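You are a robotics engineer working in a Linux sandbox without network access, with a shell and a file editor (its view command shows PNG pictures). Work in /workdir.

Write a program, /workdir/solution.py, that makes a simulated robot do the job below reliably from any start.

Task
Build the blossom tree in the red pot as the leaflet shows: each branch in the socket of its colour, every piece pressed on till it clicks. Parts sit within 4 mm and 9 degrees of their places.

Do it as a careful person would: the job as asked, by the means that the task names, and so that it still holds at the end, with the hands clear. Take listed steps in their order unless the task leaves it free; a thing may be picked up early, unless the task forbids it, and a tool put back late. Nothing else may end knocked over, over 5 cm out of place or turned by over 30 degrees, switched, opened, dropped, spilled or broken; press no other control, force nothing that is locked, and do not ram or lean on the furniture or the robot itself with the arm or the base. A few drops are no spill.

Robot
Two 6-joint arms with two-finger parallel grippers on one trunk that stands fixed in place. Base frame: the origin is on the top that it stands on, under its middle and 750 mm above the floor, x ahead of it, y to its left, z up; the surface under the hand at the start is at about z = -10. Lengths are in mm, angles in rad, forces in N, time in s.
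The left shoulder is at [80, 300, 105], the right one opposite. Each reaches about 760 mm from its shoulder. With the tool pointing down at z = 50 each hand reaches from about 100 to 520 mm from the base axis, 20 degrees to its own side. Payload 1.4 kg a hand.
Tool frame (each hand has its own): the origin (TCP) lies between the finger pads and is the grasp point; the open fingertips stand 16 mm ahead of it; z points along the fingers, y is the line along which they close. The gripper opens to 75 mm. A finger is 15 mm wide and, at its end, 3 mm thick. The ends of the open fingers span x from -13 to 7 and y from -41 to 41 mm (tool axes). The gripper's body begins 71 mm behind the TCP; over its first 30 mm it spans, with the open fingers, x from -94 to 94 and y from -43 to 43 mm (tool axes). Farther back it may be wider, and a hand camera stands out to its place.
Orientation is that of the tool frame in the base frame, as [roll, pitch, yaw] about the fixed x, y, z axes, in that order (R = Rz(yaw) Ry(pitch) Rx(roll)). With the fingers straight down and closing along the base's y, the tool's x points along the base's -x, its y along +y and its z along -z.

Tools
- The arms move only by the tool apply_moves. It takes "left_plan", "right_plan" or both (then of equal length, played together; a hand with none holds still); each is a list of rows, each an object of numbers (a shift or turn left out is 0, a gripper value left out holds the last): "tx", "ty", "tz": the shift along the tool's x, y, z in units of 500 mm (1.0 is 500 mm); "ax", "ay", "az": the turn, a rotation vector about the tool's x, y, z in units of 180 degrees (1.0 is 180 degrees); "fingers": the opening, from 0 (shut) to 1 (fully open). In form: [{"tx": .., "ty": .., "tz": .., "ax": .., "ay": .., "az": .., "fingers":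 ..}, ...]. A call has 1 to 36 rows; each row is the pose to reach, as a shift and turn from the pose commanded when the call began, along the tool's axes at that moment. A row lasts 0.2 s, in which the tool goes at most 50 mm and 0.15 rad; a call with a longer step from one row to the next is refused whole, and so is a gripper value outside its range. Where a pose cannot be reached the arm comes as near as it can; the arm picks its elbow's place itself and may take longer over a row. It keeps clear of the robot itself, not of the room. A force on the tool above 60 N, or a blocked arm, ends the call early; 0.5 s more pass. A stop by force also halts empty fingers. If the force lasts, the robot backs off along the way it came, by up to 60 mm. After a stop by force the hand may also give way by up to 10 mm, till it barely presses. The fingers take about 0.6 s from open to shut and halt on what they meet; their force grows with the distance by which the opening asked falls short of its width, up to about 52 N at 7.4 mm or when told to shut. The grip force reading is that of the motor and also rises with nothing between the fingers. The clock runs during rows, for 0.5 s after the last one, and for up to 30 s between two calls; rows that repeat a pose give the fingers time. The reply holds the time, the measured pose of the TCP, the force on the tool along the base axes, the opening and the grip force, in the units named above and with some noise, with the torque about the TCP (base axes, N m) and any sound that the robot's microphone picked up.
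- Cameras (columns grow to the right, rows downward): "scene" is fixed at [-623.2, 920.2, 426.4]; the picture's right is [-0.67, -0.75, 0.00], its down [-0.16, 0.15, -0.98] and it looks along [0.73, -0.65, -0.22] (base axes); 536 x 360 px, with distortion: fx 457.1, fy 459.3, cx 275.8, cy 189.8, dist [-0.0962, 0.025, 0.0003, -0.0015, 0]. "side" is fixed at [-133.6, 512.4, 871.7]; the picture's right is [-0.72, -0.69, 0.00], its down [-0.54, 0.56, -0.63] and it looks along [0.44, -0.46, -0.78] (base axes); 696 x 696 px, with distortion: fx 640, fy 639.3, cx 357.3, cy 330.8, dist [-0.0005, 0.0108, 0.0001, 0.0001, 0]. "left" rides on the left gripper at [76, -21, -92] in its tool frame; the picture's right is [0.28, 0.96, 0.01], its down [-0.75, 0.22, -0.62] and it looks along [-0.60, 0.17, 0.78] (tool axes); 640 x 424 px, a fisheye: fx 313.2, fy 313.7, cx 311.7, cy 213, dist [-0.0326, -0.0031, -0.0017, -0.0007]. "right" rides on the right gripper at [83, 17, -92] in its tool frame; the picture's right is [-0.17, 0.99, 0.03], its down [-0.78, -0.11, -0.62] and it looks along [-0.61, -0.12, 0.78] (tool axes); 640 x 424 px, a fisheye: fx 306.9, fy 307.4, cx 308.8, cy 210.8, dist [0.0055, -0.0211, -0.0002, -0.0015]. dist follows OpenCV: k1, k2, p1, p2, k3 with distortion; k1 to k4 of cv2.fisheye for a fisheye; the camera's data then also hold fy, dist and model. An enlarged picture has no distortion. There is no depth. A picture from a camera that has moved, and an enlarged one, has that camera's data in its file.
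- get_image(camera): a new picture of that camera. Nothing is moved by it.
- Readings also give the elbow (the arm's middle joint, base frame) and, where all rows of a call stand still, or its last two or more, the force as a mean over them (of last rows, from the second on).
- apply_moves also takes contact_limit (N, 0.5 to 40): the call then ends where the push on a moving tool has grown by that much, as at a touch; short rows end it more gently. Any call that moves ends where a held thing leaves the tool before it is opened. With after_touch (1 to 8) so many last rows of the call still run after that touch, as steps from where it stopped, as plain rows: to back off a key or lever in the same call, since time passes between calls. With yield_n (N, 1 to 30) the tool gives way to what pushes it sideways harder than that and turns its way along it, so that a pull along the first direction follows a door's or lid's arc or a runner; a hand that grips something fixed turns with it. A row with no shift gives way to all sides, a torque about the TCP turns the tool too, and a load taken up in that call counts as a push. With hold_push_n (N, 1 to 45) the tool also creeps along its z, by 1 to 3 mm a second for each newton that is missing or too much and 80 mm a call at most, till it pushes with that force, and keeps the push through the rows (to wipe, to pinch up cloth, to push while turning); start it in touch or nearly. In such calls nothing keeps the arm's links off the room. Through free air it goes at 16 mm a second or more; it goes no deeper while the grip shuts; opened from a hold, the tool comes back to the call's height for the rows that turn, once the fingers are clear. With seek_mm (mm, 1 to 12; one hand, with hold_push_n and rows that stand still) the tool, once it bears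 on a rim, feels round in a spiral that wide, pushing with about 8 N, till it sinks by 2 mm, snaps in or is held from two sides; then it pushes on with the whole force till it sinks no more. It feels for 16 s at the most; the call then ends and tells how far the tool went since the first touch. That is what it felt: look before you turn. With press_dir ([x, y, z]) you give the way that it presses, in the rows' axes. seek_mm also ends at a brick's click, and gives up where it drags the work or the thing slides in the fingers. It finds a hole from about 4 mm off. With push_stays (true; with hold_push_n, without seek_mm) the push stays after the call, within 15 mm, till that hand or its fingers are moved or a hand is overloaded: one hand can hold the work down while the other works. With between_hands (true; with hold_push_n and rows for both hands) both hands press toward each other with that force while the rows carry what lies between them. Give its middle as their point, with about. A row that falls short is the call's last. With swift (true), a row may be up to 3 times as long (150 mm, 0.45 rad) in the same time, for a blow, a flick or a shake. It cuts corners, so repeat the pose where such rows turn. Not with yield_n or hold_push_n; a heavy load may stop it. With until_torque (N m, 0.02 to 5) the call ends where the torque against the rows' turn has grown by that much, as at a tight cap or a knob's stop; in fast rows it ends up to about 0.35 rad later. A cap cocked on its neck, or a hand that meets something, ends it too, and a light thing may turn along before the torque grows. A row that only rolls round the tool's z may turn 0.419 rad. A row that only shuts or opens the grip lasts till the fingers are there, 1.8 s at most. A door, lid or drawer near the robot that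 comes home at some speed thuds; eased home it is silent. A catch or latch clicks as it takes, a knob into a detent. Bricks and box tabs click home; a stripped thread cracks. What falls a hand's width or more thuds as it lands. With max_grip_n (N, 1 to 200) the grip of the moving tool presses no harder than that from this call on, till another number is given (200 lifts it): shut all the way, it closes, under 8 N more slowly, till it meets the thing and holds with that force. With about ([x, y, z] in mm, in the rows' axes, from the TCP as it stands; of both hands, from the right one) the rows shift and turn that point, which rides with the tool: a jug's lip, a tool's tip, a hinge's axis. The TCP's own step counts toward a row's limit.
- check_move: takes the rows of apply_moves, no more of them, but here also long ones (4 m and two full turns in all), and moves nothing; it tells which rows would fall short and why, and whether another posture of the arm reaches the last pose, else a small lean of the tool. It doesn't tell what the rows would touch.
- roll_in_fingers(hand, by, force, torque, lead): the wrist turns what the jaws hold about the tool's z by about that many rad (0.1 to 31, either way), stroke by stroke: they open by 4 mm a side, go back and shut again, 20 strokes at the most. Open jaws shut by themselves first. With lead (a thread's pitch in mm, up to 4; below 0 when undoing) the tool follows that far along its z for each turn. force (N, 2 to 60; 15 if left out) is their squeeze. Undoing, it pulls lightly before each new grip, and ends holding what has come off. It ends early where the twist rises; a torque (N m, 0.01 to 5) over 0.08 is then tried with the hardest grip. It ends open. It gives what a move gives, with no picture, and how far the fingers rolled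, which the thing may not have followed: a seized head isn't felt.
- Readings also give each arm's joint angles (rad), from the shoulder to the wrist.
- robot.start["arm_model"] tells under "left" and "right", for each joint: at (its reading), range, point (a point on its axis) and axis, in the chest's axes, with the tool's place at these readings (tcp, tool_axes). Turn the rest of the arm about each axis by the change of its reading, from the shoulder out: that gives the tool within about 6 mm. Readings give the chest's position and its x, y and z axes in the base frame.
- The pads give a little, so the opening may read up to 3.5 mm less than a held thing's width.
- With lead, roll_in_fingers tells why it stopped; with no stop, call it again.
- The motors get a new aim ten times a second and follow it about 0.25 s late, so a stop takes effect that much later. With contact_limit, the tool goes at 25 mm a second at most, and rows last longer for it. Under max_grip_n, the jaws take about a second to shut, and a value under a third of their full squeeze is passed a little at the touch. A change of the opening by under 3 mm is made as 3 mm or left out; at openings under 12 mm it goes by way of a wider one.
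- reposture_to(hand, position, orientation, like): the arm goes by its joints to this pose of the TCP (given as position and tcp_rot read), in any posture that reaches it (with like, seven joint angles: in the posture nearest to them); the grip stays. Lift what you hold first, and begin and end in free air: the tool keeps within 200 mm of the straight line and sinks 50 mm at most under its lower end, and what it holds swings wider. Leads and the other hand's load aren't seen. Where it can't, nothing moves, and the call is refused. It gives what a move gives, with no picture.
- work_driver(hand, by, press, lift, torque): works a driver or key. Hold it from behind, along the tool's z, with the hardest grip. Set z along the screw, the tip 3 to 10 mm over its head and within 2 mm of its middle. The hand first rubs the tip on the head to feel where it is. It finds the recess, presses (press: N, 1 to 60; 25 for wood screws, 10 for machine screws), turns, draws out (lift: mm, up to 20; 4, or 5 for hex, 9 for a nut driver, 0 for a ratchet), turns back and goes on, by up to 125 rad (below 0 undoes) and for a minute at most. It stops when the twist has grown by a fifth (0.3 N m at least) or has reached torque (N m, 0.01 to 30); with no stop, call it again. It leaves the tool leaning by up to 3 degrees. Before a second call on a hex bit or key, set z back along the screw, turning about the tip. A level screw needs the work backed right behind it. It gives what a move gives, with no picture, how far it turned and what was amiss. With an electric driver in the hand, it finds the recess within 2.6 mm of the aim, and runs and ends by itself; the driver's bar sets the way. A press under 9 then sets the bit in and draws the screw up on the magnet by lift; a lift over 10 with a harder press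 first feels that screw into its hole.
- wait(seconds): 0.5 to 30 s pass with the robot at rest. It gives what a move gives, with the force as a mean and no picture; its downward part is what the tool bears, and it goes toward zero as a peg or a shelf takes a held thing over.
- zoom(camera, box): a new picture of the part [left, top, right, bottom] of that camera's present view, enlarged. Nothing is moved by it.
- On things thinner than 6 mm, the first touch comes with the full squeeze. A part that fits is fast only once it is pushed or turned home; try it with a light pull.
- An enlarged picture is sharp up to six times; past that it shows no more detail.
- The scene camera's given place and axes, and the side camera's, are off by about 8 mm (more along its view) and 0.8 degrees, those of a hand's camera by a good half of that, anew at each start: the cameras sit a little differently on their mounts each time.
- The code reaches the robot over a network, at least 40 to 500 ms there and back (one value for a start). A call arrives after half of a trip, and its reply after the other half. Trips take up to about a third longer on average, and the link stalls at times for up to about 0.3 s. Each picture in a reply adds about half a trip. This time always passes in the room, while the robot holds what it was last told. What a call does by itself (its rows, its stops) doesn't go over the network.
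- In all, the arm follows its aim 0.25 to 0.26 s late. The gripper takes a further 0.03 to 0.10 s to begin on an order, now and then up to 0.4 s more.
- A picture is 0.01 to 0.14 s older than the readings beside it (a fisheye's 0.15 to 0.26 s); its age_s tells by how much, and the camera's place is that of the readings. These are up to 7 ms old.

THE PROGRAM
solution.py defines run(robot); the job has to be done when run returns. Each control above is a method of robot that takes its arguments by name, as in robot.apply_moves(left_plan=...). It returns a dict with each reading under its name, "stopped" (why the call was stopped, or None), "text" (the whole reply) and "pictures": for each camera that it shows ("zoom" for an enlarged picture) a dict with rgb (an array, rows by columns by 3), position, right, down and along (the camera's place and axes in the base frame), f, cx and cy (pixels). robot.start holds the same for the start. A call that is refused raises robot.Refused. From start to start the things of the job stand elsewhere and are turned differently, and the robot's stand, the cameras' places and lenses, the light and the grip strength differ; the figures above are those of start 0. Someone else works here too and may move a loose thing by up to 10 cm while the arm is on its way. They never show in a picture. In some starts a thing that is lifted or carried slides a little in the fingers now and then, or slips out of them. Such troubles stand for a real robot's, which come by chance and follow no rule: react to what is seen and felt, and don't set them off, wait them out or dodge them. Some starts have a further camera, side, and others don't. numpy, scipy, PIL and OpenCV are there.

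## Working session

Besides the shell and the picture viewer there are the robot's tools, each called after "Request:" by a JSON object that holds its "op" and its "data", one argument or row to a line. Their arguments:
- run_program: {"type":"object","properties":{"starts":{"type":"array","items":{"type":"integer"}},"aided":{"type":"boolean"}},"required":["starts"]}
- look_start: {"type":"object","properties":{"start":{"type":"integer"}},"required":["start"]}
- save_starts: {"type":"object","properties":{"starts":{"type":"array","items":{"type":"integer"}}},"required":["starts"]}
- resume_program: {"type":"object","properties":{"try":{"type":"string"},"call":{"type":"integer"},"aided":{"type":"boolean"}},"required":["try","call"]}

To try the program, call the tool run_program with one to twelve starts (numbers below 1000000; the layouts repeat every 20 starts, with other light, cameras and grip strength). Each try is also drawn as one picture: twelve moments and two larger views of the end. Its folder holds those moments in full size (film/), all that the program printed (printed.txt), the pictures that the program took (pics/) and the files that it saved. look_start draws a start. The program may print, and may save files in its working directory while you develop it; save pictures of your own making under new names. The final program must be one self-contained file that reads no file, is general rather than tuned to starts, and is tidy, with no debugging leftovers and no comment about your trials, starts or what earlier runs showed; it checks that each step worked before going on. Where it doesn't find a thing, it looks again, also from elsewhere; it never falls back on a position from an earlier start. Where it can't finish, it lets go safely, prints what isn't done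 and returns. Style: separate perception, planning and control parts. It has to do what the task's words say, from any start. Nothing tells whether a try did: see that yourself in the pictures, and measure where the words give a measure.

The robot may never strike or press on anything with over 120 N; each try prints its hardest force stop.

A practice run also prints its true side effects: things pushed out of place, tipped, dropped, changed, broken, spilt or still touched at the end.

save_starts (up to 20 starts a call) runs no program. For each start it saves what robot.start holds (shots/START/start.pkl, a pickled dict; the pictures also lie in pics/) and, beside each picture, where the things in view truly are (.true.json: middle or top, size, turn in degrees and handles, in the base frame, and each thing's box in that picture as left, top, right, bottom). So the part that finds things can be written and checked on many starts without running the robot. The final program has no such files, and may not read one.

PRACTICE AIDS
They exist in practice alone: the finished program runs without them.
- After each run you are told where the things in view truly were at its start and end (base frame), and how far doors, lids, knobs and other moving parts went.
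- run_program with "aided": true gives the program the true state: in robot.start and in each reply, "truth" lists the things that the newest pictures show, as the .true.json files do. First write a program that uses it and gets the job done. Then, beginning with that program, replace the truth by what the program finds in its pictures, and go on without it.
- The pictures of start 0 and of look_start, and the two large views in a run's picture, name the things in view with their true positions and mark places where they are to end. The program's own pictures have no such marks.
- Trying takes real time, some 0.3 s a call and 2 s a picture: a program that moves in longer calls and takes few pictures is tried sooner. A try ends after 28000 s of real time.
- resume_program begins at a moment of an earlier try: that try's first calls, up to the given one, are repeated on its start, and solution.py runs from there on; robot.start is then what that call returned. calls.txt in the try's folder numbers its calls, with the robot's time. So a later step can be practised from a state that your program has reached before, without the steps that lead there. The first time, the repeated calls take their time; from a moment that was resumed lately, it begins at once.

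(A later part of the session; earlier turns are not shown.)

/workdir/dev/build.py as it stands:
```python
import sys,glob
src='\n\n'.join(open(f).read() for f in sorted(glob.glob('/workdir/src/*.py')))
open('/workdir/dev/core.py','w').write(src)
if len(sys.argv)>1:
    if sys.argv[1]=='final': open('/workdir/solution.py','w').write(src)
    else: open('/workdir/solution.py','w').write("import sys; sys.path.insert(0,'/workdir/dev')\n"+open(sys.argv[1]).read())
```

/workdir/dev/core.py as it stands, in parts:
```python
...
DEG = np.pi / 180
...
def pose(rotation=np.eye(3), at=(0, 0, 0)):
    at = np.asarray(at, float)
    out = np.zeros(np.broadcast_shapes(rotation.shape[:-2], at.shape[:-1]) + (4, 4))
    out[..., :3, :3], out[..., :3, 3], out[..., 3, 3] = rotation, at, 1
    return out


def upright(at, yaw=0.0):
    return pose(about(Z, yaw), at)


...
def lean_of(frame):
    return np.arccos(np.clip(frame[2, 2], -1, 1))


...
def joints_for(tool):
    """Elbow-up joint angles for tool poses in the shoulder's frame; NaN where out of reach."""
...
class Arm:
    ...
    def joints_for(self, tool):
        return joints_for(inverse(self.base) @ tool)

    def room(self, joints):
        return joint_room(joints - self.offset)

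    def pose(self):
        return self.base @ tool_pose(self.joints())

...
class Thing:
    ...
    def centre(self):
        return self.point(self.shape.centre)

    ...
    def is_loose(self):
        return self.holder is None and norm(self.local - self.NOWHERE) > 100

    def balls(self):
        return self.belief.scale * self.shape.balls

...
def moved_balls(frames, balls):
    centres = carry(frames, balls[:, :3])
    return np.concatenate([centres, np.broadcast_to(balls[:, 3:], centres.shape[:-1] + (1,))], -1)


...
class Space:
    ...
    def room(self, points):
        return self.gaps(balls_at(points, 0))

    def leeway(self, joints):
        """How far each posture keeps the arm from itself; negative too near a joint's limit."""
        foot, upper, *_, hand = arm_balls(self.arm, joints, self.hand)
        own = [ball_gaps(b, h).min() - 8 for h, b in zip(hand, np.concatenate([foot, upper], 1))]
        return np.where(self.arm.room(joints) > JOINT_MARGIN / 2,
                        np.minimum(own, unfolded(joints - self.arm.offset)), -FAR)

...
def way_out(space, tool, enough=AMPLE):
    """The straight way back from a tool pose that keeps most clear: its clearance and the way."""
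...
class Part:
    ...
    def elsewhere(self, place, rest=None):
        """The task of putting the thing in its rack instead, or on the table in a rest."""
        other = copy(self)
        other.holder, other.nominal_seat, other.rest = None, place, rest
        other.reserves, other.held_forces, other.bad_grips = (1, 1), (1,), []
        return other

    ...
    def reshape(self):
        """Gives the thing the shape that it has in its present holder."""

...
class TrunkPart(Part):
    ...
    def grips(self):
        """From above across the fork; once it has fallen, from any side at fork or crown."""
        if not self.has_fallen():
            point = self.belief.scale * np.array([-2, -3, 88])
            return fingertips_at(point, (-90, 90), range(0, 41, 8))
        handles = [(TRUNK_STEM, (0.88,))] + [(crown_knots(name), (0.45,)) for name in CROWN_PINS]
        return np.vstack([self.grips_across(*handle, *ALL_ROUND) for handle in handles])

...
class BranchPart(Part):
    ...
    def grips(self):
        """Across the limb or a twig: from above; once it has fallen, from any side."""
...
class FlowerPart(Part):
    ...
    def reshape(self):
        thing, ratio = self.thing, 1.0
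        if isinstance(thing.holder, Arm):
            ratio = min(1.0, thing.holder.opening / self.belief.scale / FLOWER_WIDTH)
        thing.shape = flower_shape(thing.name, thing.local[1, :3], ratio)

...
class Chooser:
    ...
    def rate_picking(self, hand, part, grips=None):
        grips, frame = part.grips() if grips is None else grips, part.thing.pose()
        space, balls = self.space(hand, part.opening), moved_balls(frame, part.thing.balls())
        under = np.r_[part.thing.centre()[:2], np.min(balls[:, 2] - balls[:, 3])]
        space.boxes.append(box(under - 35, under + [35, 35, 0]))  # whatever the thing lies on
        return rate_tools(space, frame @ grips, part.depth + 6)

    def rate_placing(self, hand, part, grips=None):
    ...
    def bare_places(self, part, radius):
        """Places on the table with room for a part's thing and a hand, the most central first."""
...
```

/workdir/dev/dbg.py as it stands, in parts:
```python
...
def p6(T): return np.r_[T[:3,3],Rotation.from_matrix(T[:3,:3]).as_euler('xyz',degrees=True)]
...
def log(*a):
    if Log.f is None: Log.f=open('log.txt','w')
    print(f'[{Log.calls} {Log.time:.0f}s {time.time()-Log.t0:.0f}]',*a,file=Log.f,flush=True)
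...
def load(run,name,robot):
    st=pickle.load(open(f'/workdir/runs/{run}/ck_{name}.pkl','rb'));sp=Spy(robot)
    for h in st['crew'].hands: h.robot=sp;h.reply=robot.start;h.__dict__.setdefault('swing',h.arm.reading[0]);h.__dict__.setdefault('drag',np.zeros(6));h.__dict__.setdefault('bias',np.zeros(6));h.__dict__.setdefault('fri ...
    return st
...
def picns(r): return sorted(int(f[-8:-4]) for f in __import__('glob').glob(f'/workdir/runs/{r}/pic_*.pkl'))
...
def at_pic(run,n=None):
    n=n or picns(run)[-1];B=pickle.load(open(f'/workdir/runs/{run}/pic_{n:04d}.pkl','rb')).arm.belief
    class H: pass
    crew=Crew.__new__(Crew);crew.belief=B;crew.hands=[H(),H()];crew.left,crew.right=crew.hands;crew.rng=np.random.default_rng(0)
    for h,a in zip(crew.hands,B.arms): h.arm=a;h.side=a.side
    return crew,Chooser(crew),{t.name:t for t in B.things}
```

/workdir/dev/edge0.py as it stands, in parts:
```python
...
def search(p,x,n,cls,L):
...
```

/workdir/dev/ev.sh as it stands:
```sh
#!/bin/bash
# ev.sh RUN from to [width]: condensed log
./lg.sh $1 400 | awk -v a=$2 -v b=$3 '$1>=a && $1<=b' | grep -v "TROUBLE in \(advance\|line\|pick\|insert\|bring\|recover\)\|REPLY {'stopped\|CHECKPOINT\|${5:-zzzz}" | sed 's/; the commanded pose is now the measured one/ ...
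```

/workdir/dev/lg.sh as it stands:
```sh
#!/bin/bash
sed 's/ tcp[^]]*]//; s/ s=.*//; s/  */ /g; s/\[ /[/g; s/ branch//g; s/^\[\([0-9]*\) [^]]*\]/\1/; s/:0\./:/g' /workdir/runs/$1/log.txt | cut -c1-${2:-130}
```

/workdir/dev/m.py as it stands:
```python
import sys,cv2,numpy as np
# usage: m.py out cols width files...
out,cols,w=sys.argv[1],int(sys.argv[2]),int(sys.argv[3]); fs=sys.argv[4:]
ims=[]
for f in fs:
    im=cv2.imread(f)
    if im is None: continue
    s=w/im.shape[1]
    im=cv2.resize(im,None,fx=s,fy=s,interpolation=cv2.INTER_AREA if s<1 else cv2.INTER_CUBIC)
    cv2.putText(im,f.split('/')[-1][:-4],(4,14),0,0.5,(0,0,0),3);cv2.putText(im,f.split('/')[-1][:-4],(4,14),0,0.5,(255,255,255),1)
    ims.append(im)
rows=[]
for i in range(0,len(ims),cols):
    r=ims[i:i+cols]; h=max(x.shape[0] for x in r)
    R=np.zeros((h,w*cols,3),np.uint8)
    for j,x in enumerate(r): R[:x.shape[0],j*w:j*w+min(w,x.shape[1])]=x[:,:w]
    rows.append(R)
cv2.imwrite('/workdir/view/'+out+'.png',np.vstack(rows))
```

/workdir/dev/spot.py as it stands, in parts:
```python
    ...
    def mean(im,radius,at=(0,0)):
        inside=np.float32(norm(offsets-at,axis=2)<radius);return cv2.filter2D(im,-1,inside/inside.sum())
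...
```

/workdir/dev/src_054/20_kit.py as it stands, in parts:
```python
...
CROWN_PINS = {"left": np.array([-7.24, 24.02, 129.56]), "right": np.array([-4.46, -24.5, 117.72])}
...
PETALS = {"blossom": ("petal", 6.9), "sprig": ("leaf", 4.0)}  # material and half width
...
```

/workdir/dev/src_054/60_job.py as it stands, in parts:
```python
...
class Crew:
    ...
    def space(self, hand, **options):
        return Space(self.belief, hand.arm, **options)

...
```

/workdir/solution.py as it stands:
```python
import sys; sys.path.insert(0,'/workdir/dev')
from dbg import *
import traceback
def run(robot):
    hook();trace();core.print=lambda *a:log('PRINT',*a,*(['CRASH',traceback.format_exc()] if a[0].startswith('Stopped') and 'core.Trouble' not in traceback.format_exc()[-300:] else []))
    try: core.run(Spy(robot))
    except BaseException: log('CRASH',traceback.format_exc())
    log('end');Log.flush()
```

```bash
cd /workdir/dev; cat > q.py <<'E'
import re,glob,sys,numpy as np
num=lambda s:np.array([float(x) for x in re.findall(r'-?\d+\.?\d*',s)])
for r in sys.argv[1:]:
  for d in sorted(glob.glob(f'/workdir/runs/{r}_start*')):
    part=0;cur=None;out=[]
    for l in open(d+'/log.txt'):
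        if 'PART' in l: part=int(l.split('PART')[1].split()[0])
        if not 1<=part<=4: continue
        if '] press ' in l: cur=[];out.append(cur)
        elif '] push ' in l and cur is not None: cur.append(num(l.split('tip')[1].split(']')[0]))
    print(d.split('_start')[1].rjust(6),' | '.join(f'{len(c)-1} z'+','.join(f'{-t[2]:.0f}' for t in c[:-1])+f' ({c[-1][0]:.0f},{c[-1][1]:.0f})' for c in out if c))
E
python3 q.py 054 046 044; grep -n "POT_" ../src/20_kit.py | head -5
```

```text
  1111 
  2105 
  2290 
  3102 
  4115 
  5107 
  6112 
  7106 
777795 
  8103 
  9118 
   997 
    64 
    65 
    66 
    67 
    68 
    69 
    70 
    71 
    72 
    73 
    74 
    75 
163:POT_HEIGHT, POT_FOOT, POT_LEAST_WEIGHT = 44.4, (49.25, 66.6), 7.2
169:              ("plain", oval([(59.8, 82.9, -6.6), (*POT_FOOT, -POT_HEIGHT)])),
174:    return Shape(solids, boxes=[box((-62, -84, -POT_HEIGHT), (62, 84, 1))], probes=probes)Traceback (most recent call last):
  File "/workdir/dev/q.py", line 7, in <module>
    if 'PART' in l: part=int(l.split('PART')[1].split()[0])
                         ~~~^^^^^^^^^^^^^^^^^^^^^^^^^^^^^^^
ValueError: invalid literal for int() with base 10: "',19-len(s.todo),part.name);return"
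```

```bash
cd /workdir/dev; sed -i "s/if 'PART' in l:/if re.search(r'\\\\] +PART ',l):/; s/if '\] press ' in l/if re.search(r'\\\\] +press ',l)/; s/elif '\] push ' in l/elif re.search(r'\\\\] +push ',l)/" q.py; python3 q.py 054 046 044 | cut -c1-150
```

```text
  1111 2 z2,5 (0,0) | 2 z2,5 (1,0) | 1 z2 (-1,-1) | 2 z1,4 (-0,-0)
  2105 1 z4 (-0,0) | 2 z2,4 (3,0) | 1 z3 (-0,-0) | 2 z2,4 (2,-2)
  2290 1 z3 (0,0) | 2 z2,3 (0,0) | 1 z2 (-1,-1) | 1 z2 (0,0)
  3102 1 z0 (-0,-0) | 1 z1 (-0,0) | 1 z0 (0,0) | 1 z0 (0,0) | 1 z1 (-0,-0) | 1 z0 (0,-0) | 1 z1 (-0,0) | 1 z0 (0,0) | 1 z1 (0,0) | 1 z1 (-0,0) | 1 z0 
  4115 4 z2,5,8,10 (6,1) | 5 z2,3,7,8,10 (3,-3) | 4 z2,3,8,9 (6,2) | 5 z1,2,6,8,10 (6,-6)
  5107 4 z3,6,10,11 (-2,-1) | 5 z2,3,8,8,10 (0,0) | 4 z2,3,8,10 (-1,-2) | 4 z1,2,8,10 (-1,-1)
  6112 4 z3,6,9,11 (5,0) | 5 z3,4,7,9,11 (3,-4) | 4 z2,3,6,10 (3,2) | 5 z2,3,5,10,12 (7,-5)
  7106 1 z3 (-0,-0) | 1 z3 (1,1) | 1 z3 (-1,-0) | 1 z3 (-1,-0)
777795 4 z2,5,7,9 (4,1) | 4 z2,3,6,8 (6,-3) | 5 z2,3,8,8,10 (1,-4) | 4 z2,3,8,9 (8,-1) | 4 z1,2,7,9 (5,-5)
  8103 1 z3 (-0,-0) | 1 z2 (0,0) | 1 z2 (-1,0) | 1 z2 (-0,-0)
  9118 2 z2,6 (-0,-0) | 2 z2,4 (0,-0) | 1 z3 (-0,-0) | 1 z2 (0,0)
   997 1 z3 (-0,-0) | 1 z3 (-0,-0) | 1 z3 (-0,0) | 1 z2 (0,-0)
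    64 2 z3,4 (0,0) | 2 z2,4 (0,0) | 2 z2,4 (-0,-1) | 1 z3 (0,-0)
    65 3 z2,6,9 (-0,1) | 5 z2,3,8,9,10 (-0,-0) | 3 z2,3,8 (-2,-1) | 4 z2,2,7,9 (-1,-0)
    66 1 z0 (-0,-0) | 3 z3,4,11 (2,1) | 5 z2,3,9,10,12 (-0,4) | 4 z2,3,8,10 (1,4) | 4 z2,3,9,11 (6,-6)
    67 4 z2,6,10,11 (-2,-1) | 5 z2,2,8,8,10 (-1,-0) | 5 z2,2,8,9,10 (-1,-1) | 4 z2,3,8,10 (-1,-1)
    68 2 z3,6 (-1,-0) | 4 z2,3,7,10 (0,0) | 3 z2,2,5 (-1,-0) | 3 z2,3,8 (1,0)
    69 1 z3 (-0,-0) | 1 z3 (0,0) | 1 z0 (0,-0) | 1 z3 (-0,0) | 1 z3 (0,-0)
    70 1 z3 (-1,-1) | 1 z2 (-0,0) | 1 z2 (-0,-1) | 1 z2 (-0,-1)
    71 3 z2,4,7 (-0,1) | 2 z2,3 (0,0) | 2 z1,3 (-1,-1) | 2 z1,4 (-0,0)
    72 1 z4 (-1,-1) | 1 z3 (1,0) | 1 z2 (-1,0) | 1 z3 (0,-0)
    73 4 z2,6,8,9 (-0,1) | 4 z2,3,8,9 (-0,-1) | 4 z2,2,7,9 (-1,-1) | 4 z1,2,8,9 (-0,-1)
    74 3 z2,6,9 (-1,-1) | 2 z2,4 (0,0) | 3 z2,3,9 (-1,-1) | 2 z2,4 (-1,-0)
    75 4 z2,4,7,9 (-0,0) | 2 z2,4 (0,-0) | 1 z2 (-1,-1) | 3 z2,2,7 (0,0)
    52 1 z3 (-0,-0) | 2 z2,4 (-0,-0) | 2 z2,4 (-0,-0) | 2 z2,4 (-0,0)
    53 2 z2,6 (2,-2) | 2 z2,4 (2,5) | 2 z2,3 (5,-2) | 1 z2 (2,-2)
    54 1 z2 (-1,-0) | 4 z2,4,8,10 (-1,2) | 4 z2,3,8,10 (3,5) | 3 z2,3,9 (-1,4) | 4 z2,2,6,10 (4,1)
    55 1 z3 (2,-1) | 2 z2,4 (1,5) | 2 z2,4 (3,2) | 2 z2,3 (-0,3)
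    56 4 z2,5,7,9 (-1,-0) | 4 z1,3,7,8 (0,-0) | 4 z2,2,7,9 (-1,-1) | 4 z2,2,7,9 (-0,-0)
    57 4 z2,5,7,9 (-0,1) | 5 z2,3,7,8,9 (0,-0) | 5 z2,2,6,7,9 (-0,-0) | 4 z2,2,6,8 (0,-0)
    58 1 z4 (-1,-1) | 1 z3 (0,-0) | 1 z3 (-0,-1) | 1 z3 (0,0)
    59 4 z2,4,10,11 (-1,-0) | 5 z2,4,6,10,12 (-0,-0) | 4 z2,3,9,10 (-1,-0) | 4 z2,3,9,11 (-0,-0)
    60 2 z4,6 (-1,-0) | 2 z2,4 (-0,0) | 2 z3,4 (-1,-1) | 2 z2,4 (0,0)
    61 4 z3,7,10,12 (-1,-0) | 4 z2,3,8,10 (-1,0) | 3 z2,3,9 (-1,-1) | 3 z2,3,10 (-1,-0)
    62 1 z4 (-1,-1) | 1 z3 (0,0) | 1 z3 (-1,0) | 1 z3 (-0,0)
    63 2 z2,4 (-1,-2) | 2 z2,4 (1,2) | 2 z2,3 (-1,0) | 2 z1,3 (-0,-0)
```

```bash
cd /workdir/dev; ls e*.py; cat e7.py | cut -c1-250; grep -h CHECKPOINT ../runs/054_start4115/log.txt | head -6 | cut -c1-60;  sed -n 147,160p dbg.py | cut -c1-300
```

```text
e1.py
e2.py
e3.py
e4.py
e5.py
e6.py
e7.py
e8.py
e9.py
ed.py
edge0.py
explore.py
from dbg import *
def run(robot):
    hook();trace();core.print=lambda *a:log('PRINT',*a)
    import json
    key=min(json.load(open('/workdir/dev/resume.json')),key=lambda k:abs(k['time']-robot.start['time']))
    try:
        b=load(key['run'],key['ck'],robot)['b'];log('RESUME',key)
        wood={}
        for p in b.todo:
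            if isinstance(p,FlowerPart) and 'anchors' not in vars(p):
                T=next(t for t in b.belief.things if t.name=='trunk')
                p.anchors=[BranchPart(t.name.split()[0],t,T) for t in b.belief.things if 'branch' in t.name]
        exec(key.get('code',''),globals(),locals())
        for k in range(key['n']): b.mount(b.todo[0]);b.todo.pop(0)
    except BaseException: log('CRASH',__import__('traceback').format_exc())
    log('end');Log.flush()
[92 171s 193] CHECKPOINT 0 92
[119 262s 989] CHECKPOINT 1 119
[163 361s 1106] CHECKPOINT 2 163
[202 454s 1253] CHECKPOINT 3 202
[244 549s 1391] CHECKPOINT 4 244
[284 642s 1508] CHECKPOINT 5 284
def at_pic(run,n=None):
    n=n or picns(run)[-1];B=pickle.load(open(f'/workdir/runs/{run}/pic_{n:04d}.pkl','rb')).arm.belief
    class H: pass
    crew=Crew.__new__(Crew);crew.belief=B;crew.hands=[H(),H()];crew.left,crew.right=crew.hands;crew.rng=np.random.default_rng(0)
    for h,a in zip(crew.hands,B.arms): h.arm=a;h.side=a.side
    return crew,Chooser(crew),{t.name:t for t in B.things}
```

```bash
cd /workdir/dev; bash ev.sh 054_start5107 700 803 140 "see \|path\|line\|turn_seat" | awk '!s[substr($0,5)]++' | head -60
```

```text
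700 feel_down r F[-1 -2 0] op29.8 g6 off[-0.5 0.1 3.5 -0.3 0.3 -0.1]
701 press r [262. 13. 192. -180. -32. 3.] d [-3.8 -0.1 -11.5] (7, 0.08) st [0. 0.02 0.02 0.03 0.07 0. ]
702 REPLY {'heard': 'snap'}
702 push [-0. 0. 5.] 29.8 off[0.8 -0.4 -1.2 -0.1 -0.1 0.1] tip [-0.7 0.3 -2.4] [-0.3 0.4 0.3] oth 0.3
703 push [0. -1. 0.] 29.8 off[-0.3 0.1 -0.3 0.1 0.3 -0.1] tip [0.3 -0.2 -1.5] [-0.4 -0.1 0.1] oth 1.6
703 insert DONE off[-0.3 0.1 -0.3 0.1 0.3 -0.1] True local[-7.3 -0.3 22.4 179.5 32. 179.4]
704 grip r F[0 0 0] op41.9 g0 off[-0. -0. -0. -0. 0. 0.]
707 watch off[-0.2 -0.2 0.1 -0.2 -0.1 -0.4]
707 release DONE off[-0.2 -0.2 0.1 -0.2 -0.1 -0.4] True local[-4.6 -25.8 124.9 -0.2 -0.1 -165.4]
707 PART 18 bl trunk (left)
707 best_flower None 0 None
707 best_flower right 1.8e-08 [314. -218. 19.]
707 RELAY [300. -120. -3.6 0. 0. 0. ] [-0. -0. -1.]
710 locate 710 right loc bl:81
712 locate 712 right loc bl:82
714 grip r F[-1 0 1] op27.4 g5 
716 locate 716 right loc bl:63
716 locate 716 right loc bl:66
716 pick DONE False local[6.4 0. -3.3 13. 21.4 -147.5]
717 bring DONE False local[6.4 0. -3.3 13. 21.4 -147.5]
718 watch 
720 watch off[10.5 -6. 35.8 -130.2 -53.2 94.5]
721 feel_down r F[0 -1 1] op27.4 g5 off[9.9 -4.8 27.2 -129.8 -53.4 93.5]
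722 press r [297. -122. 23. 180. 42. -135.] d [-3.5 -4.5 -13.7] (7, 0.08) st [0. 0. 0. 0.01 -0. 0. ]
723 push [1. 1. 2.] 27.4 off[9.7 -6. 23.4 -129.7 -53.1 93.8] tip [-0.6 -0.9 -0.8] [-0.1 -0. -0. ] oth -0.1
724 push [-0. 0. 1.] 27.4 off[9.1 -5.7 23.7 -129.4 -53.2 93.6] tip [-0.2 -0.4 -0.4] [-0. -0.2 -0. ] oth -1.5
724 insert DONE off[9.1 -5.7 23.7 -129.4 -53.2 93.6] False local[6.2 -0.1 -2.7 13.3 21.8 -147.5]
725 grip r F[0 -1 0] op42.4 g0 off[9.1 -5.7 23.7 -129.4 -53.2 93.6]
727 locate 727 right loc bl:00
727 locate 727 right loc bl:42
727 TROUBLE in release the bl did not stay as it was put
727 PRINT bl trunk (left): the bl did not stay as it was put
742 find_flowers 1/1
744 locate 744 right loc bl:00
744 locate 744 right loc bl:81
744 best_flower right 0.00024 [281. -128. 6.]
744 RELAY [300. -120. -3.73 0. 0. 0. ] [-0. -0. -1.]
746 locate 746 right loc bl:81
748 locate 748 right loc bl:84
750 grip r F[-1 -1 0] op26.7 g0 off[-26.4 -15.3 4.3 50.9 29.1 106.5]
752 locate 752 right loc bl:67
752 locate 752 right loc bl:70
752 pick DONE off[-27. -15.8 21.1 50.8 29. 106.3] False local[17.9 0. 10.7 -95.9 -30. 93. ]
753 bring DONE off[-4.7 8.1 19.1 39.2 20.6 7.5] False local[17.9 0. 10.7 -95.9 -30. 93. ]
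754 watch off[-5. 7.9 19.4 38.1 19.6 8. ]
756 watch off[-5.2 6.9 14.5 37.7 18.6 6.8]
757 feel_down r F[-1 -1 0] op26.6 g9 off[-5.3 6.4 4.1 37.9 18.5 6.3]
758 press r [300. -122. 19. 179. 42. -152.] d [-8.2 -2.9 -10.2] (7, 0.08) st [0. 0. 0. 0.01 0. -0. ]
759 push [-1. -1. 2.] 26.6 off[-4.9 5.3 2.8 37.3 18.7 5.9] tip [0.3 -0.3 -0.3] [-0.3 -0.3 -0.2] oth -1.2
760 push [1. 0. 2.] 26.6 off[-4.4 5.3 3. 37.2 18.7 6.1] tip [0.2 0.2 0. ] [-0.2 -0.4 0.1] oth -0.3
760 insert DONE off[-4.4 5.3 3. 37.2 18.7 6.1] False local[17.8 -0. 10.5 -97.4 -28.9 93.4]
761 grip r F[2 1 1] op41.6 g0 off[-4.4 5.3 3. 37.2 18.7 6.1]
763 locate 763 right loc bl:50
763 locate 763 right loc bl:79
763 release DONE off[-4.3 7.2 4.6 50.4 29.1 9.8] False local[292.8 -124.3 0.9 50.4 29.1 99.8]
763 best_flower right 0.00017 [301. -118. 7.]
763 RELAY [280. -120. -3.4 0. 0. 0. ] [-0. -0. -1.]
765 locate 765 right loc bl:79
767 locate 767 right loc bl:76
769 grip r F[-1 0 0] op26.0 g5 off[13.1 -4.8 4.5 50.6 29. 100. ]
```

```bash
cd /workdir/dev; rm -f ../view/a.png; R=../runs/054_start5107; ls $R/ov_0{35,36,37,78,79,80}*.jpg | xargs -n1 basename | tr '\n' ' '; python3 m.py a 4 330 $R/ov_0{710,712,716,727,744,748,752,763}.jpg; bash ev.sh 054_start5107 769 930 140 "see \|path\|line\|turn_seat\|push\|press\|feel\|watch\|bring\|insert\|grip\|locate" | head -30
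```

```text
ov_0350.jpg ov_0353.jpg ov_0355.jpg ov_0357.jpg ov_0359.jpg ov_0361.jpg ov_0363.jpg ov_0365.jpg ov_0367.jpg ov_0369.jpg ov_0371.jpg ov_0374.jpg ov_0378.jpg ov_0782.jpg ov_0784.jpg ov_0786.jpg ov_0790.jpg ov_0792.jpg ov_0794.jpg ov_0802.jpg ov_0805.jpg ov_0807.jpg ov_0809.jpg 771 pick DONE off[13. -4.2 19.9 50.6 29. 100. ] False local[19.2 0.1 10. -95.7 -30. 93.1]
782 release DONE off[-4.6 7.3 4.2 50.4 28.9 11.2] False local[274.1 -126.3 0.8 50.4 28.9 116.2]
782 best_flower None 0 None
782 best_flower right 0.00029 [280. -118. 7.]
782 RELAY [280. -120. -3.35 0. 0. 0. ] [-0. -0. -1.]
782 best_flower right 0.00029 [280. -118. 7.]
790 pick DONE off[-6.2 -6.2 21.7 50.1 29. 116. ] False local[20.4 -0. 10.6 -95.5 -29.8 92.7]
802 release DONE off[-5.2 7.4 3.1 50.8 19.2 10.6] False local[274.2 -127. -0.2 50.8 19.2 115.6]
802 best_flower None 0 None
845 find_flowers 1/1
847 best_flower None 0 None
847 best_flower right 0.00026 [280. -119. 7.]
847 RELAY [300. -120. -4.09 0. 0. 0. ] [-0. -0. -1.]
847 best_flower right 0.00026 [280. -119. 7.]
855 pick DONE off[-25.7 -4.5 21.5 51.5 19.1 116.2] False local[18.1 0. 9. -96. -30. 93. ]
866 release DONE off[-6.7 7.8 3.5 50.3 28.9 11.4] False local[292.2 -126.7 -0.6 50.3 28.9 101.4]
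866 best_flower None 0 None
866 best_flower right 0.00029 [300. -120. 6.]
866 RELAY [300. -120. -5.29 0. 0. 0. ] [-0. -0. -1.]
866 best_flower right 0.00029 [300. -120. 6.]
874 pick DONE off[-7.9 -7.2 19.6 50.7 29.1 101.6] False local[19.3 0. 9.2 -95.9 -30. 93. ]
886 release DONE off[-4.3 7.3 3. 50.4 28.7 10.7] False local[292.7 -124.3 -2.2 50.4 28.7 100.7]
886 best_flower None 0 None
886 best_flower right 0.00021 [301. -118. 4.]
886 RELAY [300. -120. -6.17 0. 0. 0. ] [-0. -0. -1.]
886 best_flower right 0.00021 [301. -118. 4.]
894 pick DONE off[-6.1 -3.6 20.2 49.5 29. 100.4] False local[19.9 -0.1 9.2 -96.7 -29.9 92.9]
907 release DONE off[-4.7 6.8 4.4 51. 29.1 11. ] False local[293.2 -124.7 -1.8 51. 29.1 101. ]
907 best_flower None 0 None
907 best_flower right 0.00018 [302. -118. 4.]
```

View /workdir/view/a.png

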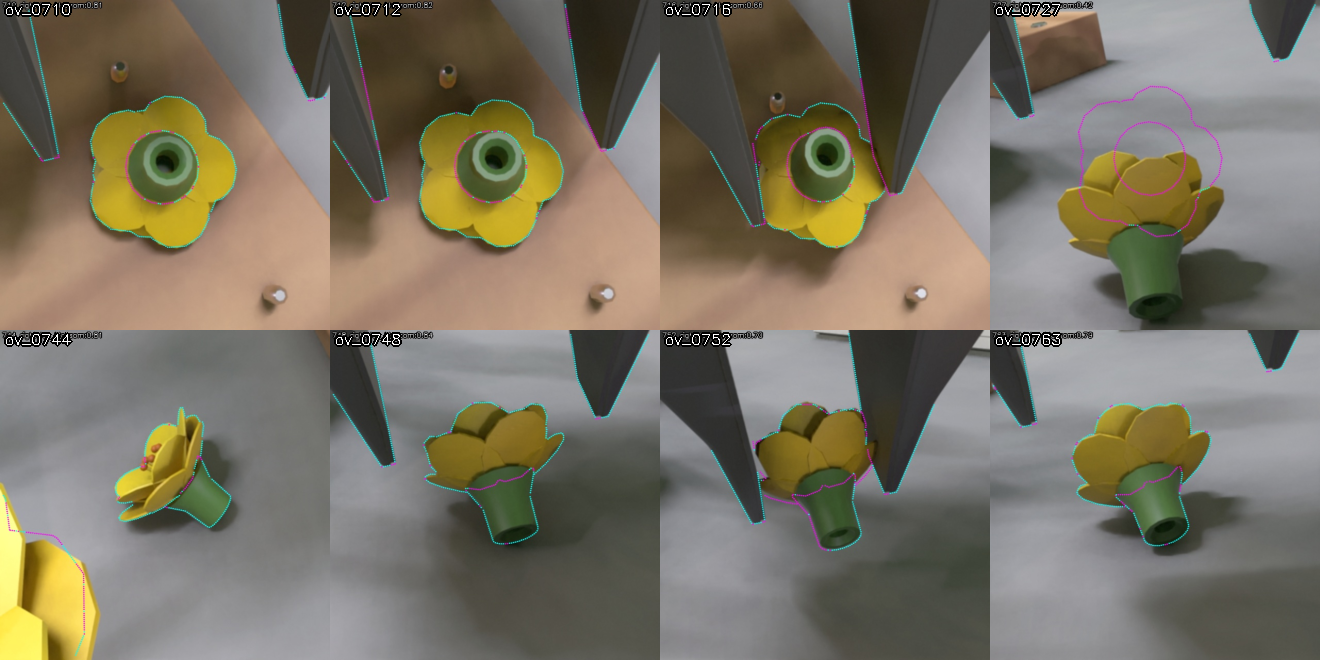

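```bash
cd /workdir/dev; grep -n -A22 "^def hand_balls" ../src/10_robot.py; grep -n "FINGERTIP\b\|^PINCH" ../src/10_robot.py | head -3; grep -n -A28 "^def flower_shape" ../src/20_kit.py; grep -n "^FLOWER_\|^PIN_\|^BOARD" ../src/20_kit.py; cat > q.py <<'E'
from dbg import *
import sys
for run,n in (('054_start5107',763),('054_start5107',802),('054_start4115',1027),('054_start4115',1138)):
    n=max(k for k in picns(run) if k<=n);crew,ch,T=at_pic(run,n);B=crew.belief
    for f in B.things:
        if f.name in PETALS and f.is_loose():
            if n==763: f.local=pose(Rotation.from_euler('xyz',[50.4,29.1,99.8],degrees=True).as_matrix(),[292.8,-124.3,.9])
            if n==802: f.local=pose(Rotation.from_euler('xyz',[50.8,19.2,115.6],degrees=True).as_matrix(),[274.2,-127,-.2])
            p=FlowerPart(f,[f],T['trunk'],'left',CROWN_PINS['left'],[]);g=p.grips();h=crew.right
            r=ch.rate_picking(h,p,g).reshape(24,-1);bl=moved_balls(f.pose(),f.balls())
            print(run,n,p6(f.pose()),'lean',lean_of(f.pose())/DEG,'table',B.table,'low',np.min(bl[:,2]-bl[:,3]),'s',B.scale)
            print({int(t):round(float(x),2) for t,x in zip(np.r_[p.TILTS,p.STEEP_TILTS,-p.STEEP_TILTS],r.max(0)) if x>0})
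E
python3 q.py
```

```text
138:def hand_balls(opening, camera_at):
139-    """Balls that cover the fingers, the gripper's body and the camera, in the tool's frame."""
140-    rows = []
141-    for z in (14.5, 11.5, 8, 4, -1, -7, -14, -22, -32, -44, -60):
142-        front, back, thick = finger_section(z)
143-        r, count = thick / 2, int((front - back) / (1.3 * thick)) + 1
144-        for y in (opening / 2 + r, -opening / 2 - r):
145-            rows.append(ball_row([front - r, y, z, 1.15 * r], [back + r, y, z, 1.15 * r], count))
146-    rows += [ball_row([x, -32, -86, 20], [x, 32, -86, 20], 4) for x in (-10, -44, -78)]
147-    lens = np.r_[camera_at + [8, 0, -8], 20]
148-    rows += [ball_row([5, 0, -105, 12], lens - [12, 0, 5, 7], 5), [lens]]
149-    return np.vstack(rows)
108:FINGERTIP = np.array([1.4, 0, 15.8])
109:PINCH = FINGERTIP - 7 * Z  # where things are held
135:    return np.max([x - front, back - x, -y, y - thick, z - FINGERTIP[2]], 0) < margin
186:def flower_shape(kind, pinch=X, ratio=1.0):
187-    """The origin is under the middle of the stem.  A grip squashes it to a ratio along a line."""
188-    material, width = PETALS[kind]
189-    solids = [("stem", lathe(FLOWER_STEM[i:i + 2])) for i in range(len(FLOWER_STEM) - 1)]
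190-    solids.append((material, lathe([(5.2, 12.6), (3.7, 20)])))
191-    for out, up, length, slope, phase in PETAL_RINGS:
192-        petal = np.vstack([ring(12) * [length, width, 0] + z * Z for z in (-0.27, 0.27)])
193-        petal = carry(pose(about(Y, -slope), (out, 0, up)), petal)
194-        solids += [(material, petal @ about(Z, phase + k * 72 * DEG).T) for k in range(5)]
195-    squash = np.eye(3) - (1 - ratio) * np.outer(pinch, pinch)
196-    balls = [[0, 0, 4.5, 5], [0, 0, 14, 8], balls_at(10.5 * ring(10) + FLOWER_HEAD * Z, 5)]
197-    return Shape([(material, points @ squash) for material, points in solids], balls)
198-
199-
200-def board_balls(pegs):
201-    """Balls for the flowers' board and the pegs on it, given their feet."""
202-    return np.vstack([balls_at(pegs + 5 * Z, 3.5), balls_at(pegs - 83 * Z, 80)])
72:PIN_HEIGHT, COLLAR_HEIGHT = 8.8, 4.5
181:FLOWER_STEM = [(4.44, 0), (4.78, 6.7), (7.1, 11.6)]
182:FLOWER_HEAD, FLOWER_WIDTH, BOARD_HEIGHT = 18.0, 27.8, 10.0
183:FLOWER_RESTS = (0, 56, 90, 180)  # the leans at which a flower can lie, in degrees
054_start5107 763 [ 292.8 -124.3    0.9   50.4   29.1   99.8] lean 56.1539459626035 table -3.3974295082773356 low -2.5714703838859028 s 1.0597226482467534
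{85: 0.13}
054_start5107 802 [ 274.2 -127.    -0.2   50.8   19.2  115.6] lean 53.35369201714372 table -3.327506211943162 low -2.988695311107655 s 1.0597126234449559
{85: 0.22}
054_start4115 1027 [ 441.64 -147.78   -0.84   27.05   52.39   67.19] lean 57.08078423690421 table -4.87930037289381 low -4.440587800520382 s 0.9825464756314258
{}
054_start4115 1138 [ 198.96 -126.     -2.18   10.35   40.42   94.16] lean 41.49837766724161 table -4.4944072972213975 low -3.7767032598882775 s 0.9824401446767123
{35: 0.04, 42: 0.64, 50: 0.56, 58: 0.5, 70: 0.45, 85: 0.36}
```

```bash
cd /workdir/dev; cat >> q.py <<'E'
            if n in (763,) or (run[-4:]=='4115' and n<1100):
                sp=ch.space(h,42);tl=(f.pose()@g).reshape(24,-1,4,4)
                for k in (7,8,9,10,11,17):
                    i=np.argmin(abs(tl[:,k,2,1])+2*(tl[:,k,2,2]>-.6));t=tl[i,k];j=h.arm.joints_for(t)
                    print(k,p6(t).round(),j,'room %.2f lee %.1f gap %.1f'%(h.arm.room(j),sp.leeway(j[None])[0],sp.gap(j[None])[0]),'out %.1f'%way_out(sp,t)[0])
                print('pegs',norm(B.pegs-f.centre(),axis=1).min())
E
python3 q.py | grep -v "^{"; sed -n '/def find_flowers/,/^$/p' ../src/60_job.py
```

```text
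054_start5107 763 [ 292.8 -124.3    0.9   50.4   29.1   99.8] lean 56.1539459626035 table -3.3974295082773356 low -2.5714703838859028 s 1.0597226482467534
7 [ 308. -115.   19. -175.  -14. -153.] [ 0.65  0.62 -0.03  1.26 -0.03  0.16] room 0.29 lee 104.0 gap -35.8 out -32.5
8 [ 306. -115.   19. -175.   -6. -152.] [ 0.66  0.48  0.13  1.1  -0.05  0.17] room 0.45 lee 112.3 gap -40.7 out -36.5
9 [ 305. -116.   19. -175.    2. -151.] [ 0.68  0.35  0.28  0.94 -0.08  0.17] room 0.61 lee 115.1 gap -27.1 out -25.0
10 [ 304. -117.   19. -175.   14. -150.] [ 0.7   0.16  0.51  0.69 -0.11  0.17] room 0.85 lee 101.2 gap -19.0 out -9.0
11 [ 302. -118.   19. -174.   29. -149.] [ 0.73 -0.05  0.79  0.37 -0.17  0.17] room 0.70 lee 87.2 gap 1.8 out 2.7
17 [ 303. -117.   19.  175.   -2.   29.] [ 0.74  0.04  0.67  0.87 -0.08 -2.91] room -0.82 lee -40.0 gap -8.9 out -40.0
pegs 98.437422719375
054_start5107 802 [ 274.2 -127.    -0.2   50.8   19.2  115.6] lean 53.35369201714372 table -3.327506211943162 low -2.988695311107655 s 1.0597126234449559
054_start4115 1027 [ 441.64 -147.78   -0.84   27.05   52.39   67.19] lean 57.08078423690421 table -4.87930037289381 low -4.440587800520382 s 0.9825464756314258
7 [ 456. -139.   16.  176.  -15. -142.] [ 0.41   nan   nan   nan  0.01 -0.25] room -1.00 lee -40.0 gap 12.9 out -40.0
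8 [ 455. -139.   16.  176.   -7. -143.] [ 0.39  1.19 -1.09  1.63  0.04 -0.25] room -0.13 lee -40.0 gap -46.0 out -40.0
9 [ 454. -140.   17.  176.    1. -143.] [ 0.38  0.92 -0.61  1.29  0.07 -0.26] room 0.22 lee 113.6 gap -46.0 out -46.0
10 [ 452. -141.   17.  176.   13. -144.] [ 0.36  0.68 -0.21  0.92  0.13 -0.26] room 0.58 lee 167.9 gap -27.1 out -18.7
11 [ 451. -142.   16.  176.   28. -145.] [ 0.33  0.46  0.19  0.5   0.21 -0.25] room 1.01 lee 197.4 gap 0.6 out 3.3
17 [ 452. -142.   16. -176.   -1.   37.] [0.32 0.54 0.03 1.02 0.07 2.82] room -0.81 lee -40.0 gap -6.5 out -40.0
pegs 39.705888879518824
054_start4115 1138 [ 198.96 -126.     -2.18   10.35   40.42   94.16] lean 41.49837766724161 table -4.4944072972213975 low -3.7767032598882775 s 0.9824401446767123
    def find_flowers(self, flowers):
        """Looks for loose flowers afresh; gives those that it finds astray from the pegs.
```

```bash
cd /workdir/dev; cat > q.py <<'E'
from dbg import *
for run,ck in (('054_start5107','18'),('054_start4115','18'),('054_start7106','18'),('054_start7106','6')):
    b=load(run,ck,NoRobot)['b'];crew=b.crew;B=crew.belief;ch=b.chooser;p=b.todo[0];h=crew.right
    print(run,ck,'fixtures',[(m[:3,3].round(),hf.round()) for m,hf in B.fixtures][-2:])
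    P=ch.bare_places(p,45);s=''
    for place in P[:14]:
        st=p.elsewhere(upright(place),-Z);g=p.grips().reshape(24,-1,4,4)[:,[2,3]].reshape(-1,4,4)
        r=[ch.rate_placing(h,st,g).reshape(24,2).mean() for h in crew.hands]
        s+=f' ({place[0]:.0f},{place[1]:.0f}) {r[0]:.2f}/{r[1]:.2f}'
    print(len(P),s)
E
python3 q.py;  bash ev.sh 054_start4115 916 1185 110 "see \|path\|line\|turn_seat\|push\|press\|feel\|watch\|bring\|insert\|grip \|locate\|best_flower None" | head -50
```

```text
054_start5107 18 fixtures [(array([450., 367.,  -0.]), array([24., 50., 22.])), (array([328., 254.,  -0.]), array([24., 50., 22.]))]
33  (200,280) 0.20/0.00 (200,320) 0.23/0.00 (160,80) 0.01/0.00 (300,-120) 0.00/0.00 (160,220) 0.05/0.00 (380,-140) 0.00/0.02 (160,160) 0.13/0.00 (160,120) 0.04/0.00 (160,260) 0.00/0.00 (200,360) 0.35/0.00 (240,340) 0.63/0.00 (160,-140) 0.01/0.14 (260,-100) 0.00/0.00 (420,160) 0.07/0.00
054_start4115 18 fixtures [(array([282., 499.,  -0.]), array([24., 50., 22.])), (array([212., 351.,   0.]), array([24., 50., 22.]))]
33  (200,-120) 0.24/0.61 (200,-160) 0.10/0.68 (180,-80) 0.20/0.32 (200,-200) 0.01/0.62 (160,-120) 0.16/0.38 (300,-20) 0.07/0.00 (160,-40) 0.09/0.08 (160,-160) 0.05/0.54 (220,-60) 0.28/0.25 (340,0) 0.01/0.00 (160,-200) 0.02/0.39 (260,-20) 0.06/0.01 (400,0) 0.06/0.00 (160,0) 0.06/0.00
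054_start7106 18 fixtures [(array([440., 348.,  -1.]), array([24., 50., 22.])), (array([314., 239.,  -2.]), array([24., 50., 22.]))]
29  (240,-120) 0.02/0.00 (280,-140) 0.02/0.10 (180,260) 0.09/0.00 (200,320) 0.33/0.00 (160,220) 0.04/0.00 (360,-140) 0.00/0.01 (160,180) 0.19/0.00 (160,-140) 0.06/0.15 (200,-120) 0.07/0.00 (160,100) 0.00/0.00 (320,-140) 0.01/0.05 (220,280) 0.28/0.00 (160,140) 0.05/0.00 (380,-100) 0.00/0.02
054_start7106 6 fixtures [(array([440., 348.,  -1.]), array([24., 50., 22.])), (array([314., 239.,  -2.]), array([24., 50., 22.]))]
28  (240,-120) 0.04/0.04 (280,-140) 0.02/0.19 (180,260) 0.09/0.00 (200,320) 0.35/0.00 (160,-140) 0.08/0.27 (160,200) 0.20/0.00 (200,-120) 0.11/0.08 (360,-140) 0.00/0.02 (160,100) 0.00/0.00 (320,-140) 0.01/0.07 (160,160) 0.15/0.00 (220,280) 0.33/0.00 (380,-100) 0.00/0.02 (240,320) 0.61/0.00
916 PRINT bl trunk (right): stopped in row 5 (right hand): the held thing left the tool
958 find_flowers 2/2
962 best_flower left 0.14 [398. -123. 18.]
962 RELAY [200. -120. -4.76 0. 0. 0. ] [-0. -0. -1.]
962 best_flower left 0.14 [398. -123. 18.]
974 pick DONE False local[-11.2 -0. 19.3 -165.7 -40.8 -19.8]
986 release DONE off[-1.3 1.2 4.9 50.1 29.2 -120.2] False local[201.7 -119.5 0.2 50.1 29.2 119.8]
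986 best_flower left 0.058 [207. -112. 6.]
995 pick DONE False local[-9.7 0.2 19.4 -141.6 -19.3 -67.4]
1013 release DONE off[0.2 0.1 1.4 -0. 0.2 3.4] False local[-4.4 -23.9 117. -0. 0.2 78.4]
1023 REPLY {'heard': 'snap'}
1027 PART 18 bl trunk (left)
1027 PRINT bl trunk (left): no bl can be gripped
1069 find_flowers 1/1
1071 PRINT bl trunk (left): no bl can be gripped
1113 find_flowers 1/1
1115 best_flower right 9.1e-06 [450. -143. 5.]
1115 RELAY [200. -120. -4.49 0. 0. 0. ] [-0. -0. -1.]
1115 best_flower right 9.1e-06 [450. -143. 5.]
1126 pick DONE False local[17.9 -0.1 10.9 -109.2 -74.1 108.2]
1138 release DONE off[-9.4 2.3 4.5 24.9 52.6 16.3] False local[197.7 -129.4 0.1 24.9 52.6 106.3]
1138 best_flower right 0.027 [200. -120. 6.]
1138 RELAY [200. -120. -4.5 0. 0. 0. ] [-0. -0. -1.]
1138 best_flower right 0.027 [200. -120. 6.]
1147 pick DONE off[-2.1 -7.8 21.9 25.2 52.2 107.6] False local[13.9 -0.2 15.2 -157.5 -55.1 153.5]
1160 release DONE off[-5.2 2.3 4.9 24.8 52.5 6.9] False local[197.7 -125.2 0.4 24.8 52.5 96.9]
1160 best_flower right 0.073 [201. -116. 6.]
1160 RELAY [200. -120. -4.4 0. 0. 0. ] [-0. -0. -1.]
1160 best_flower right 0.073 [201. -116. 6.]
1168 pick DONE off[-1.3 -5.5 21.8 24.3 53.4 97.5] False local[15.9 -0.2 17.2 -162.9 -48. 157.5]
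1180 release DONE off[-4.6 0.6 1.7 -0.1 -0.4 -1.1] False local[199.4 -124.6 -2.7 -0.1 -0.4 88.9]
1180 best_flower left 0.48 [199. -124. 8.]
```

```bash
cd /workdir/dev; rm -f ../view/a.png; R=../runs/054_start8103; python3 m.py a 4 330 $R/ov_0{481,487,488,494,495,498,499,510}.jpg; cat > q.py <<'E'
import re,glob,sys,numpy as np
num=lambda s:np.array([float(x) for x in re.findall(r'-?\d+\.?\d*',s)])
A=[]
for r in sys.argv[1:]:
  for d in sorted(glob.glob(f'/workdir/runs/{r}_start*')):
    part=0;cur=None;out=[]
    for l in open(d+'/log.txt'):
        if re.search(r'\] +PART ',l): part=int(l.split('PART')[1].split()[0])
        if part<5: continue
        if re.search(r'\] +press ',l): cur=[];out.append(cur);ck=0
        elif "'snap'" in l: ck=1
        elif re.search(r'\] +push ',l) and cur is not None: cur.append([*num(l.split('tip')[1].split(']')[0]),num(l.split('push')[1])[3],ck,num(l)[0]])
    for c in out:
        c=np.array(c)
        if len(c) and c[0,3]>15: A.append((d.split('/')[-1],c))
print(len(A),'clicked at 4:',sum(c[0,4] for _,c in A),'at 6:',sum(c[-1,4] for _,c in A)-sum(c[0,4] for _,c in A))
z=np.array([c[:,2].min() for _,c in A]);print(np.percentile(z,[50,10,3,1]))
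for n,c in A:
    if c[:,2].min()<-5.5 or np.linalg.norm(c[:,:2],axis=1).max()>5: print(n,int(c[0,5]),c[:,:5].round(1).tolist())
E
python3 q.py 044 046 054
```

```text
519 clicked at 4: 100.0 at 6: 121.0
[ -2.     -3.2    -4.884 -13.988]
044_start53 446 [[-0.2, -1.3, -1.9, 27.0, 0.0], [0.4, -1.2, -3.2, 26.8, 0.0], [-0.2, -3.1, -7.2, 27.0, 1.0], [0.6, -1.0, -3.6, 27.0, 1.0]]
044_start53 670 [[-0.8, 0.1, -4.2, 26.8, 0.0], [-1.5, -0.3, -4.6, 26.8, 0.0], [-1.4, -0.3, -5.8, 26.8, 0.0], [-0.9, -0.2, -3.2, 26.8, 0.0]]
044_start53 709 [[-1.0, -1.1, -3.0, 26.8, 0.0], [-1.3, -1.9, -3.6, 26.8, 0.0], [-1.8, -2.5, -6.0, 26.8, 1.0], [-0.8, -2.0, -3.6, 26.8, 1.0]]
044_start62 333 [[-0.8, -0.1, -1.5, 26.4, 0.0], [-1.3, -0.2, -2.1, 26.4, 0.0], [-5.3, -10.1, -24.6, 25.1, 0.0], [-2.2, 0.0, -6.7, 25.1, 0.0]]
044_start62 412 [[0.7, -0.8, -1.0, 26.4, 0.0], [0.5, -1.2, -1.9, 26.4, 0.0], [0.4, -2.8, -11.0, 26.4, 0.0], [0.3, -1.0, -5.3, 26.4, 0.0]]
044_start62 468 [[0.4, -0.8, -0.8, 26.4, 0.0], [0.4, -1.0, -1.2, 26.4, 0.0], [-4.5, -11.1, -26.4, 24.8, 0.0], [-0.9, -1.9, -4.5, 24.8, 0.0]]
044_start62 545 [[-0.3, -0.4, -1.1, 26.4, 0.0], [-0.4, -0.8, -3.1, 26.4, 0.0], [-1.3, -3.0, -11.2, 26.4, 0.0], [-1.4, -1.2, -5.8, 26.4, 0.0]]
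044_start62 589 [[-0.1, -0.3, -0.7, 26.4, 0.0], [-0.5, -0.3, -1.0, 26.4, 0.0], [-1.5, -2.7, -11.2, 26.4, 0.0], [-1.0, -1.4, -5.5, 26.4, 0.0]]
044_start62 872 [[0.1, -0.7, -1.0, 26.4, 0.0], [0.0, -0.8, -2.2, 26.4, 0.0], [-0.3, -3.1, -11.0, 26.4, 0.0], [0.6, -1.5, -5.3, 26.4, 0.0]]
046_start70 430 [[-0.7, 0.3, -4.0, 29.2, 0.0], [-6.0, -7.0, -25.1, 28.2, 0.0], [-2.2, -1.5, -9.7, 28.2, 0.0]]
054_start8103 491 [[-0.0, 0.0, -2.5, 27.1, 0.0], [-2.6, -6.5, -22.6, 26.6, 0.0], [-1.3, -2.3, -12.9, 26.6, 0.0]]
054_start997 628 [[-0.1, -0.2, -1.7, 27.9, 0.0], [-1.6, -4.5, -18.6, 27.0, 0.0], [-0.8, -1.0, -9.7, 27.0, 0.0]]
054_start997 697 [[-0.3, -0.4, -1.1, 27.9, 0.0], [-1.2, -0.6, -5.6, 27.6, 0.0], [-0.9, 0.4, -4.0, 27.6, 0.0]]
054_start997 885 [[-0.2, -0.2, -1.0, 27.9, 0.0], [-0.7, -3.8, -14.6, 27.6, 0.0], [-0.7, -2.4, -10.5, 27.6, 0.0]]
```

View /workdir/view/a.png

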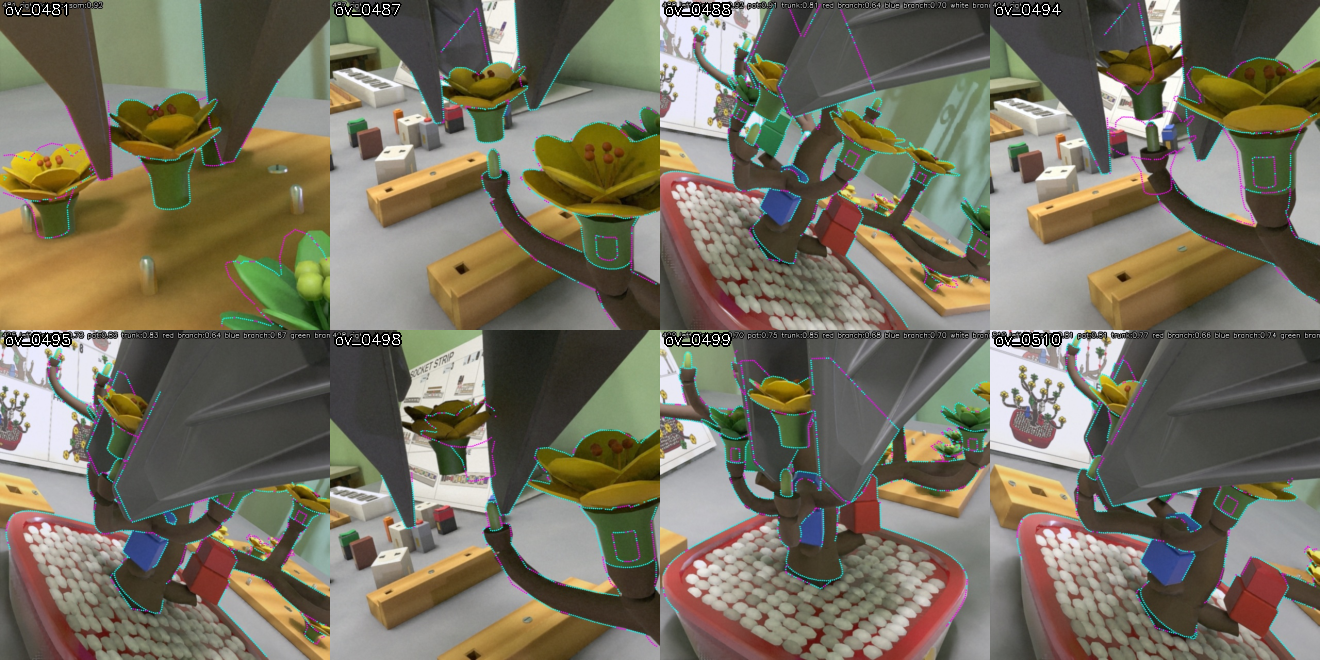

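```bash
cd /workdir/dev; cat > rs.py <<'E'
"""rs.py RUN:ck:n[:code] ... -> resume.json, prints the calls"""
import sys,json,re
out=[]
for a in sys.argv[1:]:
    run,ck,n,*code=a.split(':',3)
    l=next(l for l in open(f'/workdir/runs/{run}/log.txt') if f'CHECKPOINT {ck} ' in l)
    c,t=re.match(r'\[(\d+) (\d+)s',l).groups();out.append(dict(run=run,ck=ck,n=int(n),time=int(t),code=''.join(code)));print(run,'call',c,'time',t)
json.dump(out,open('/workdir/dev/resume.json','w'))
E
python3 rs.py "054_start4115:1:4:BranchPart.stir=0.0" "054_start6112:1:3:BranchPart.stir=0.06"; python3 build.py e7.py
```

```text
054_start4115 call 119 time 262
054_start6112 call 311 time 809
```

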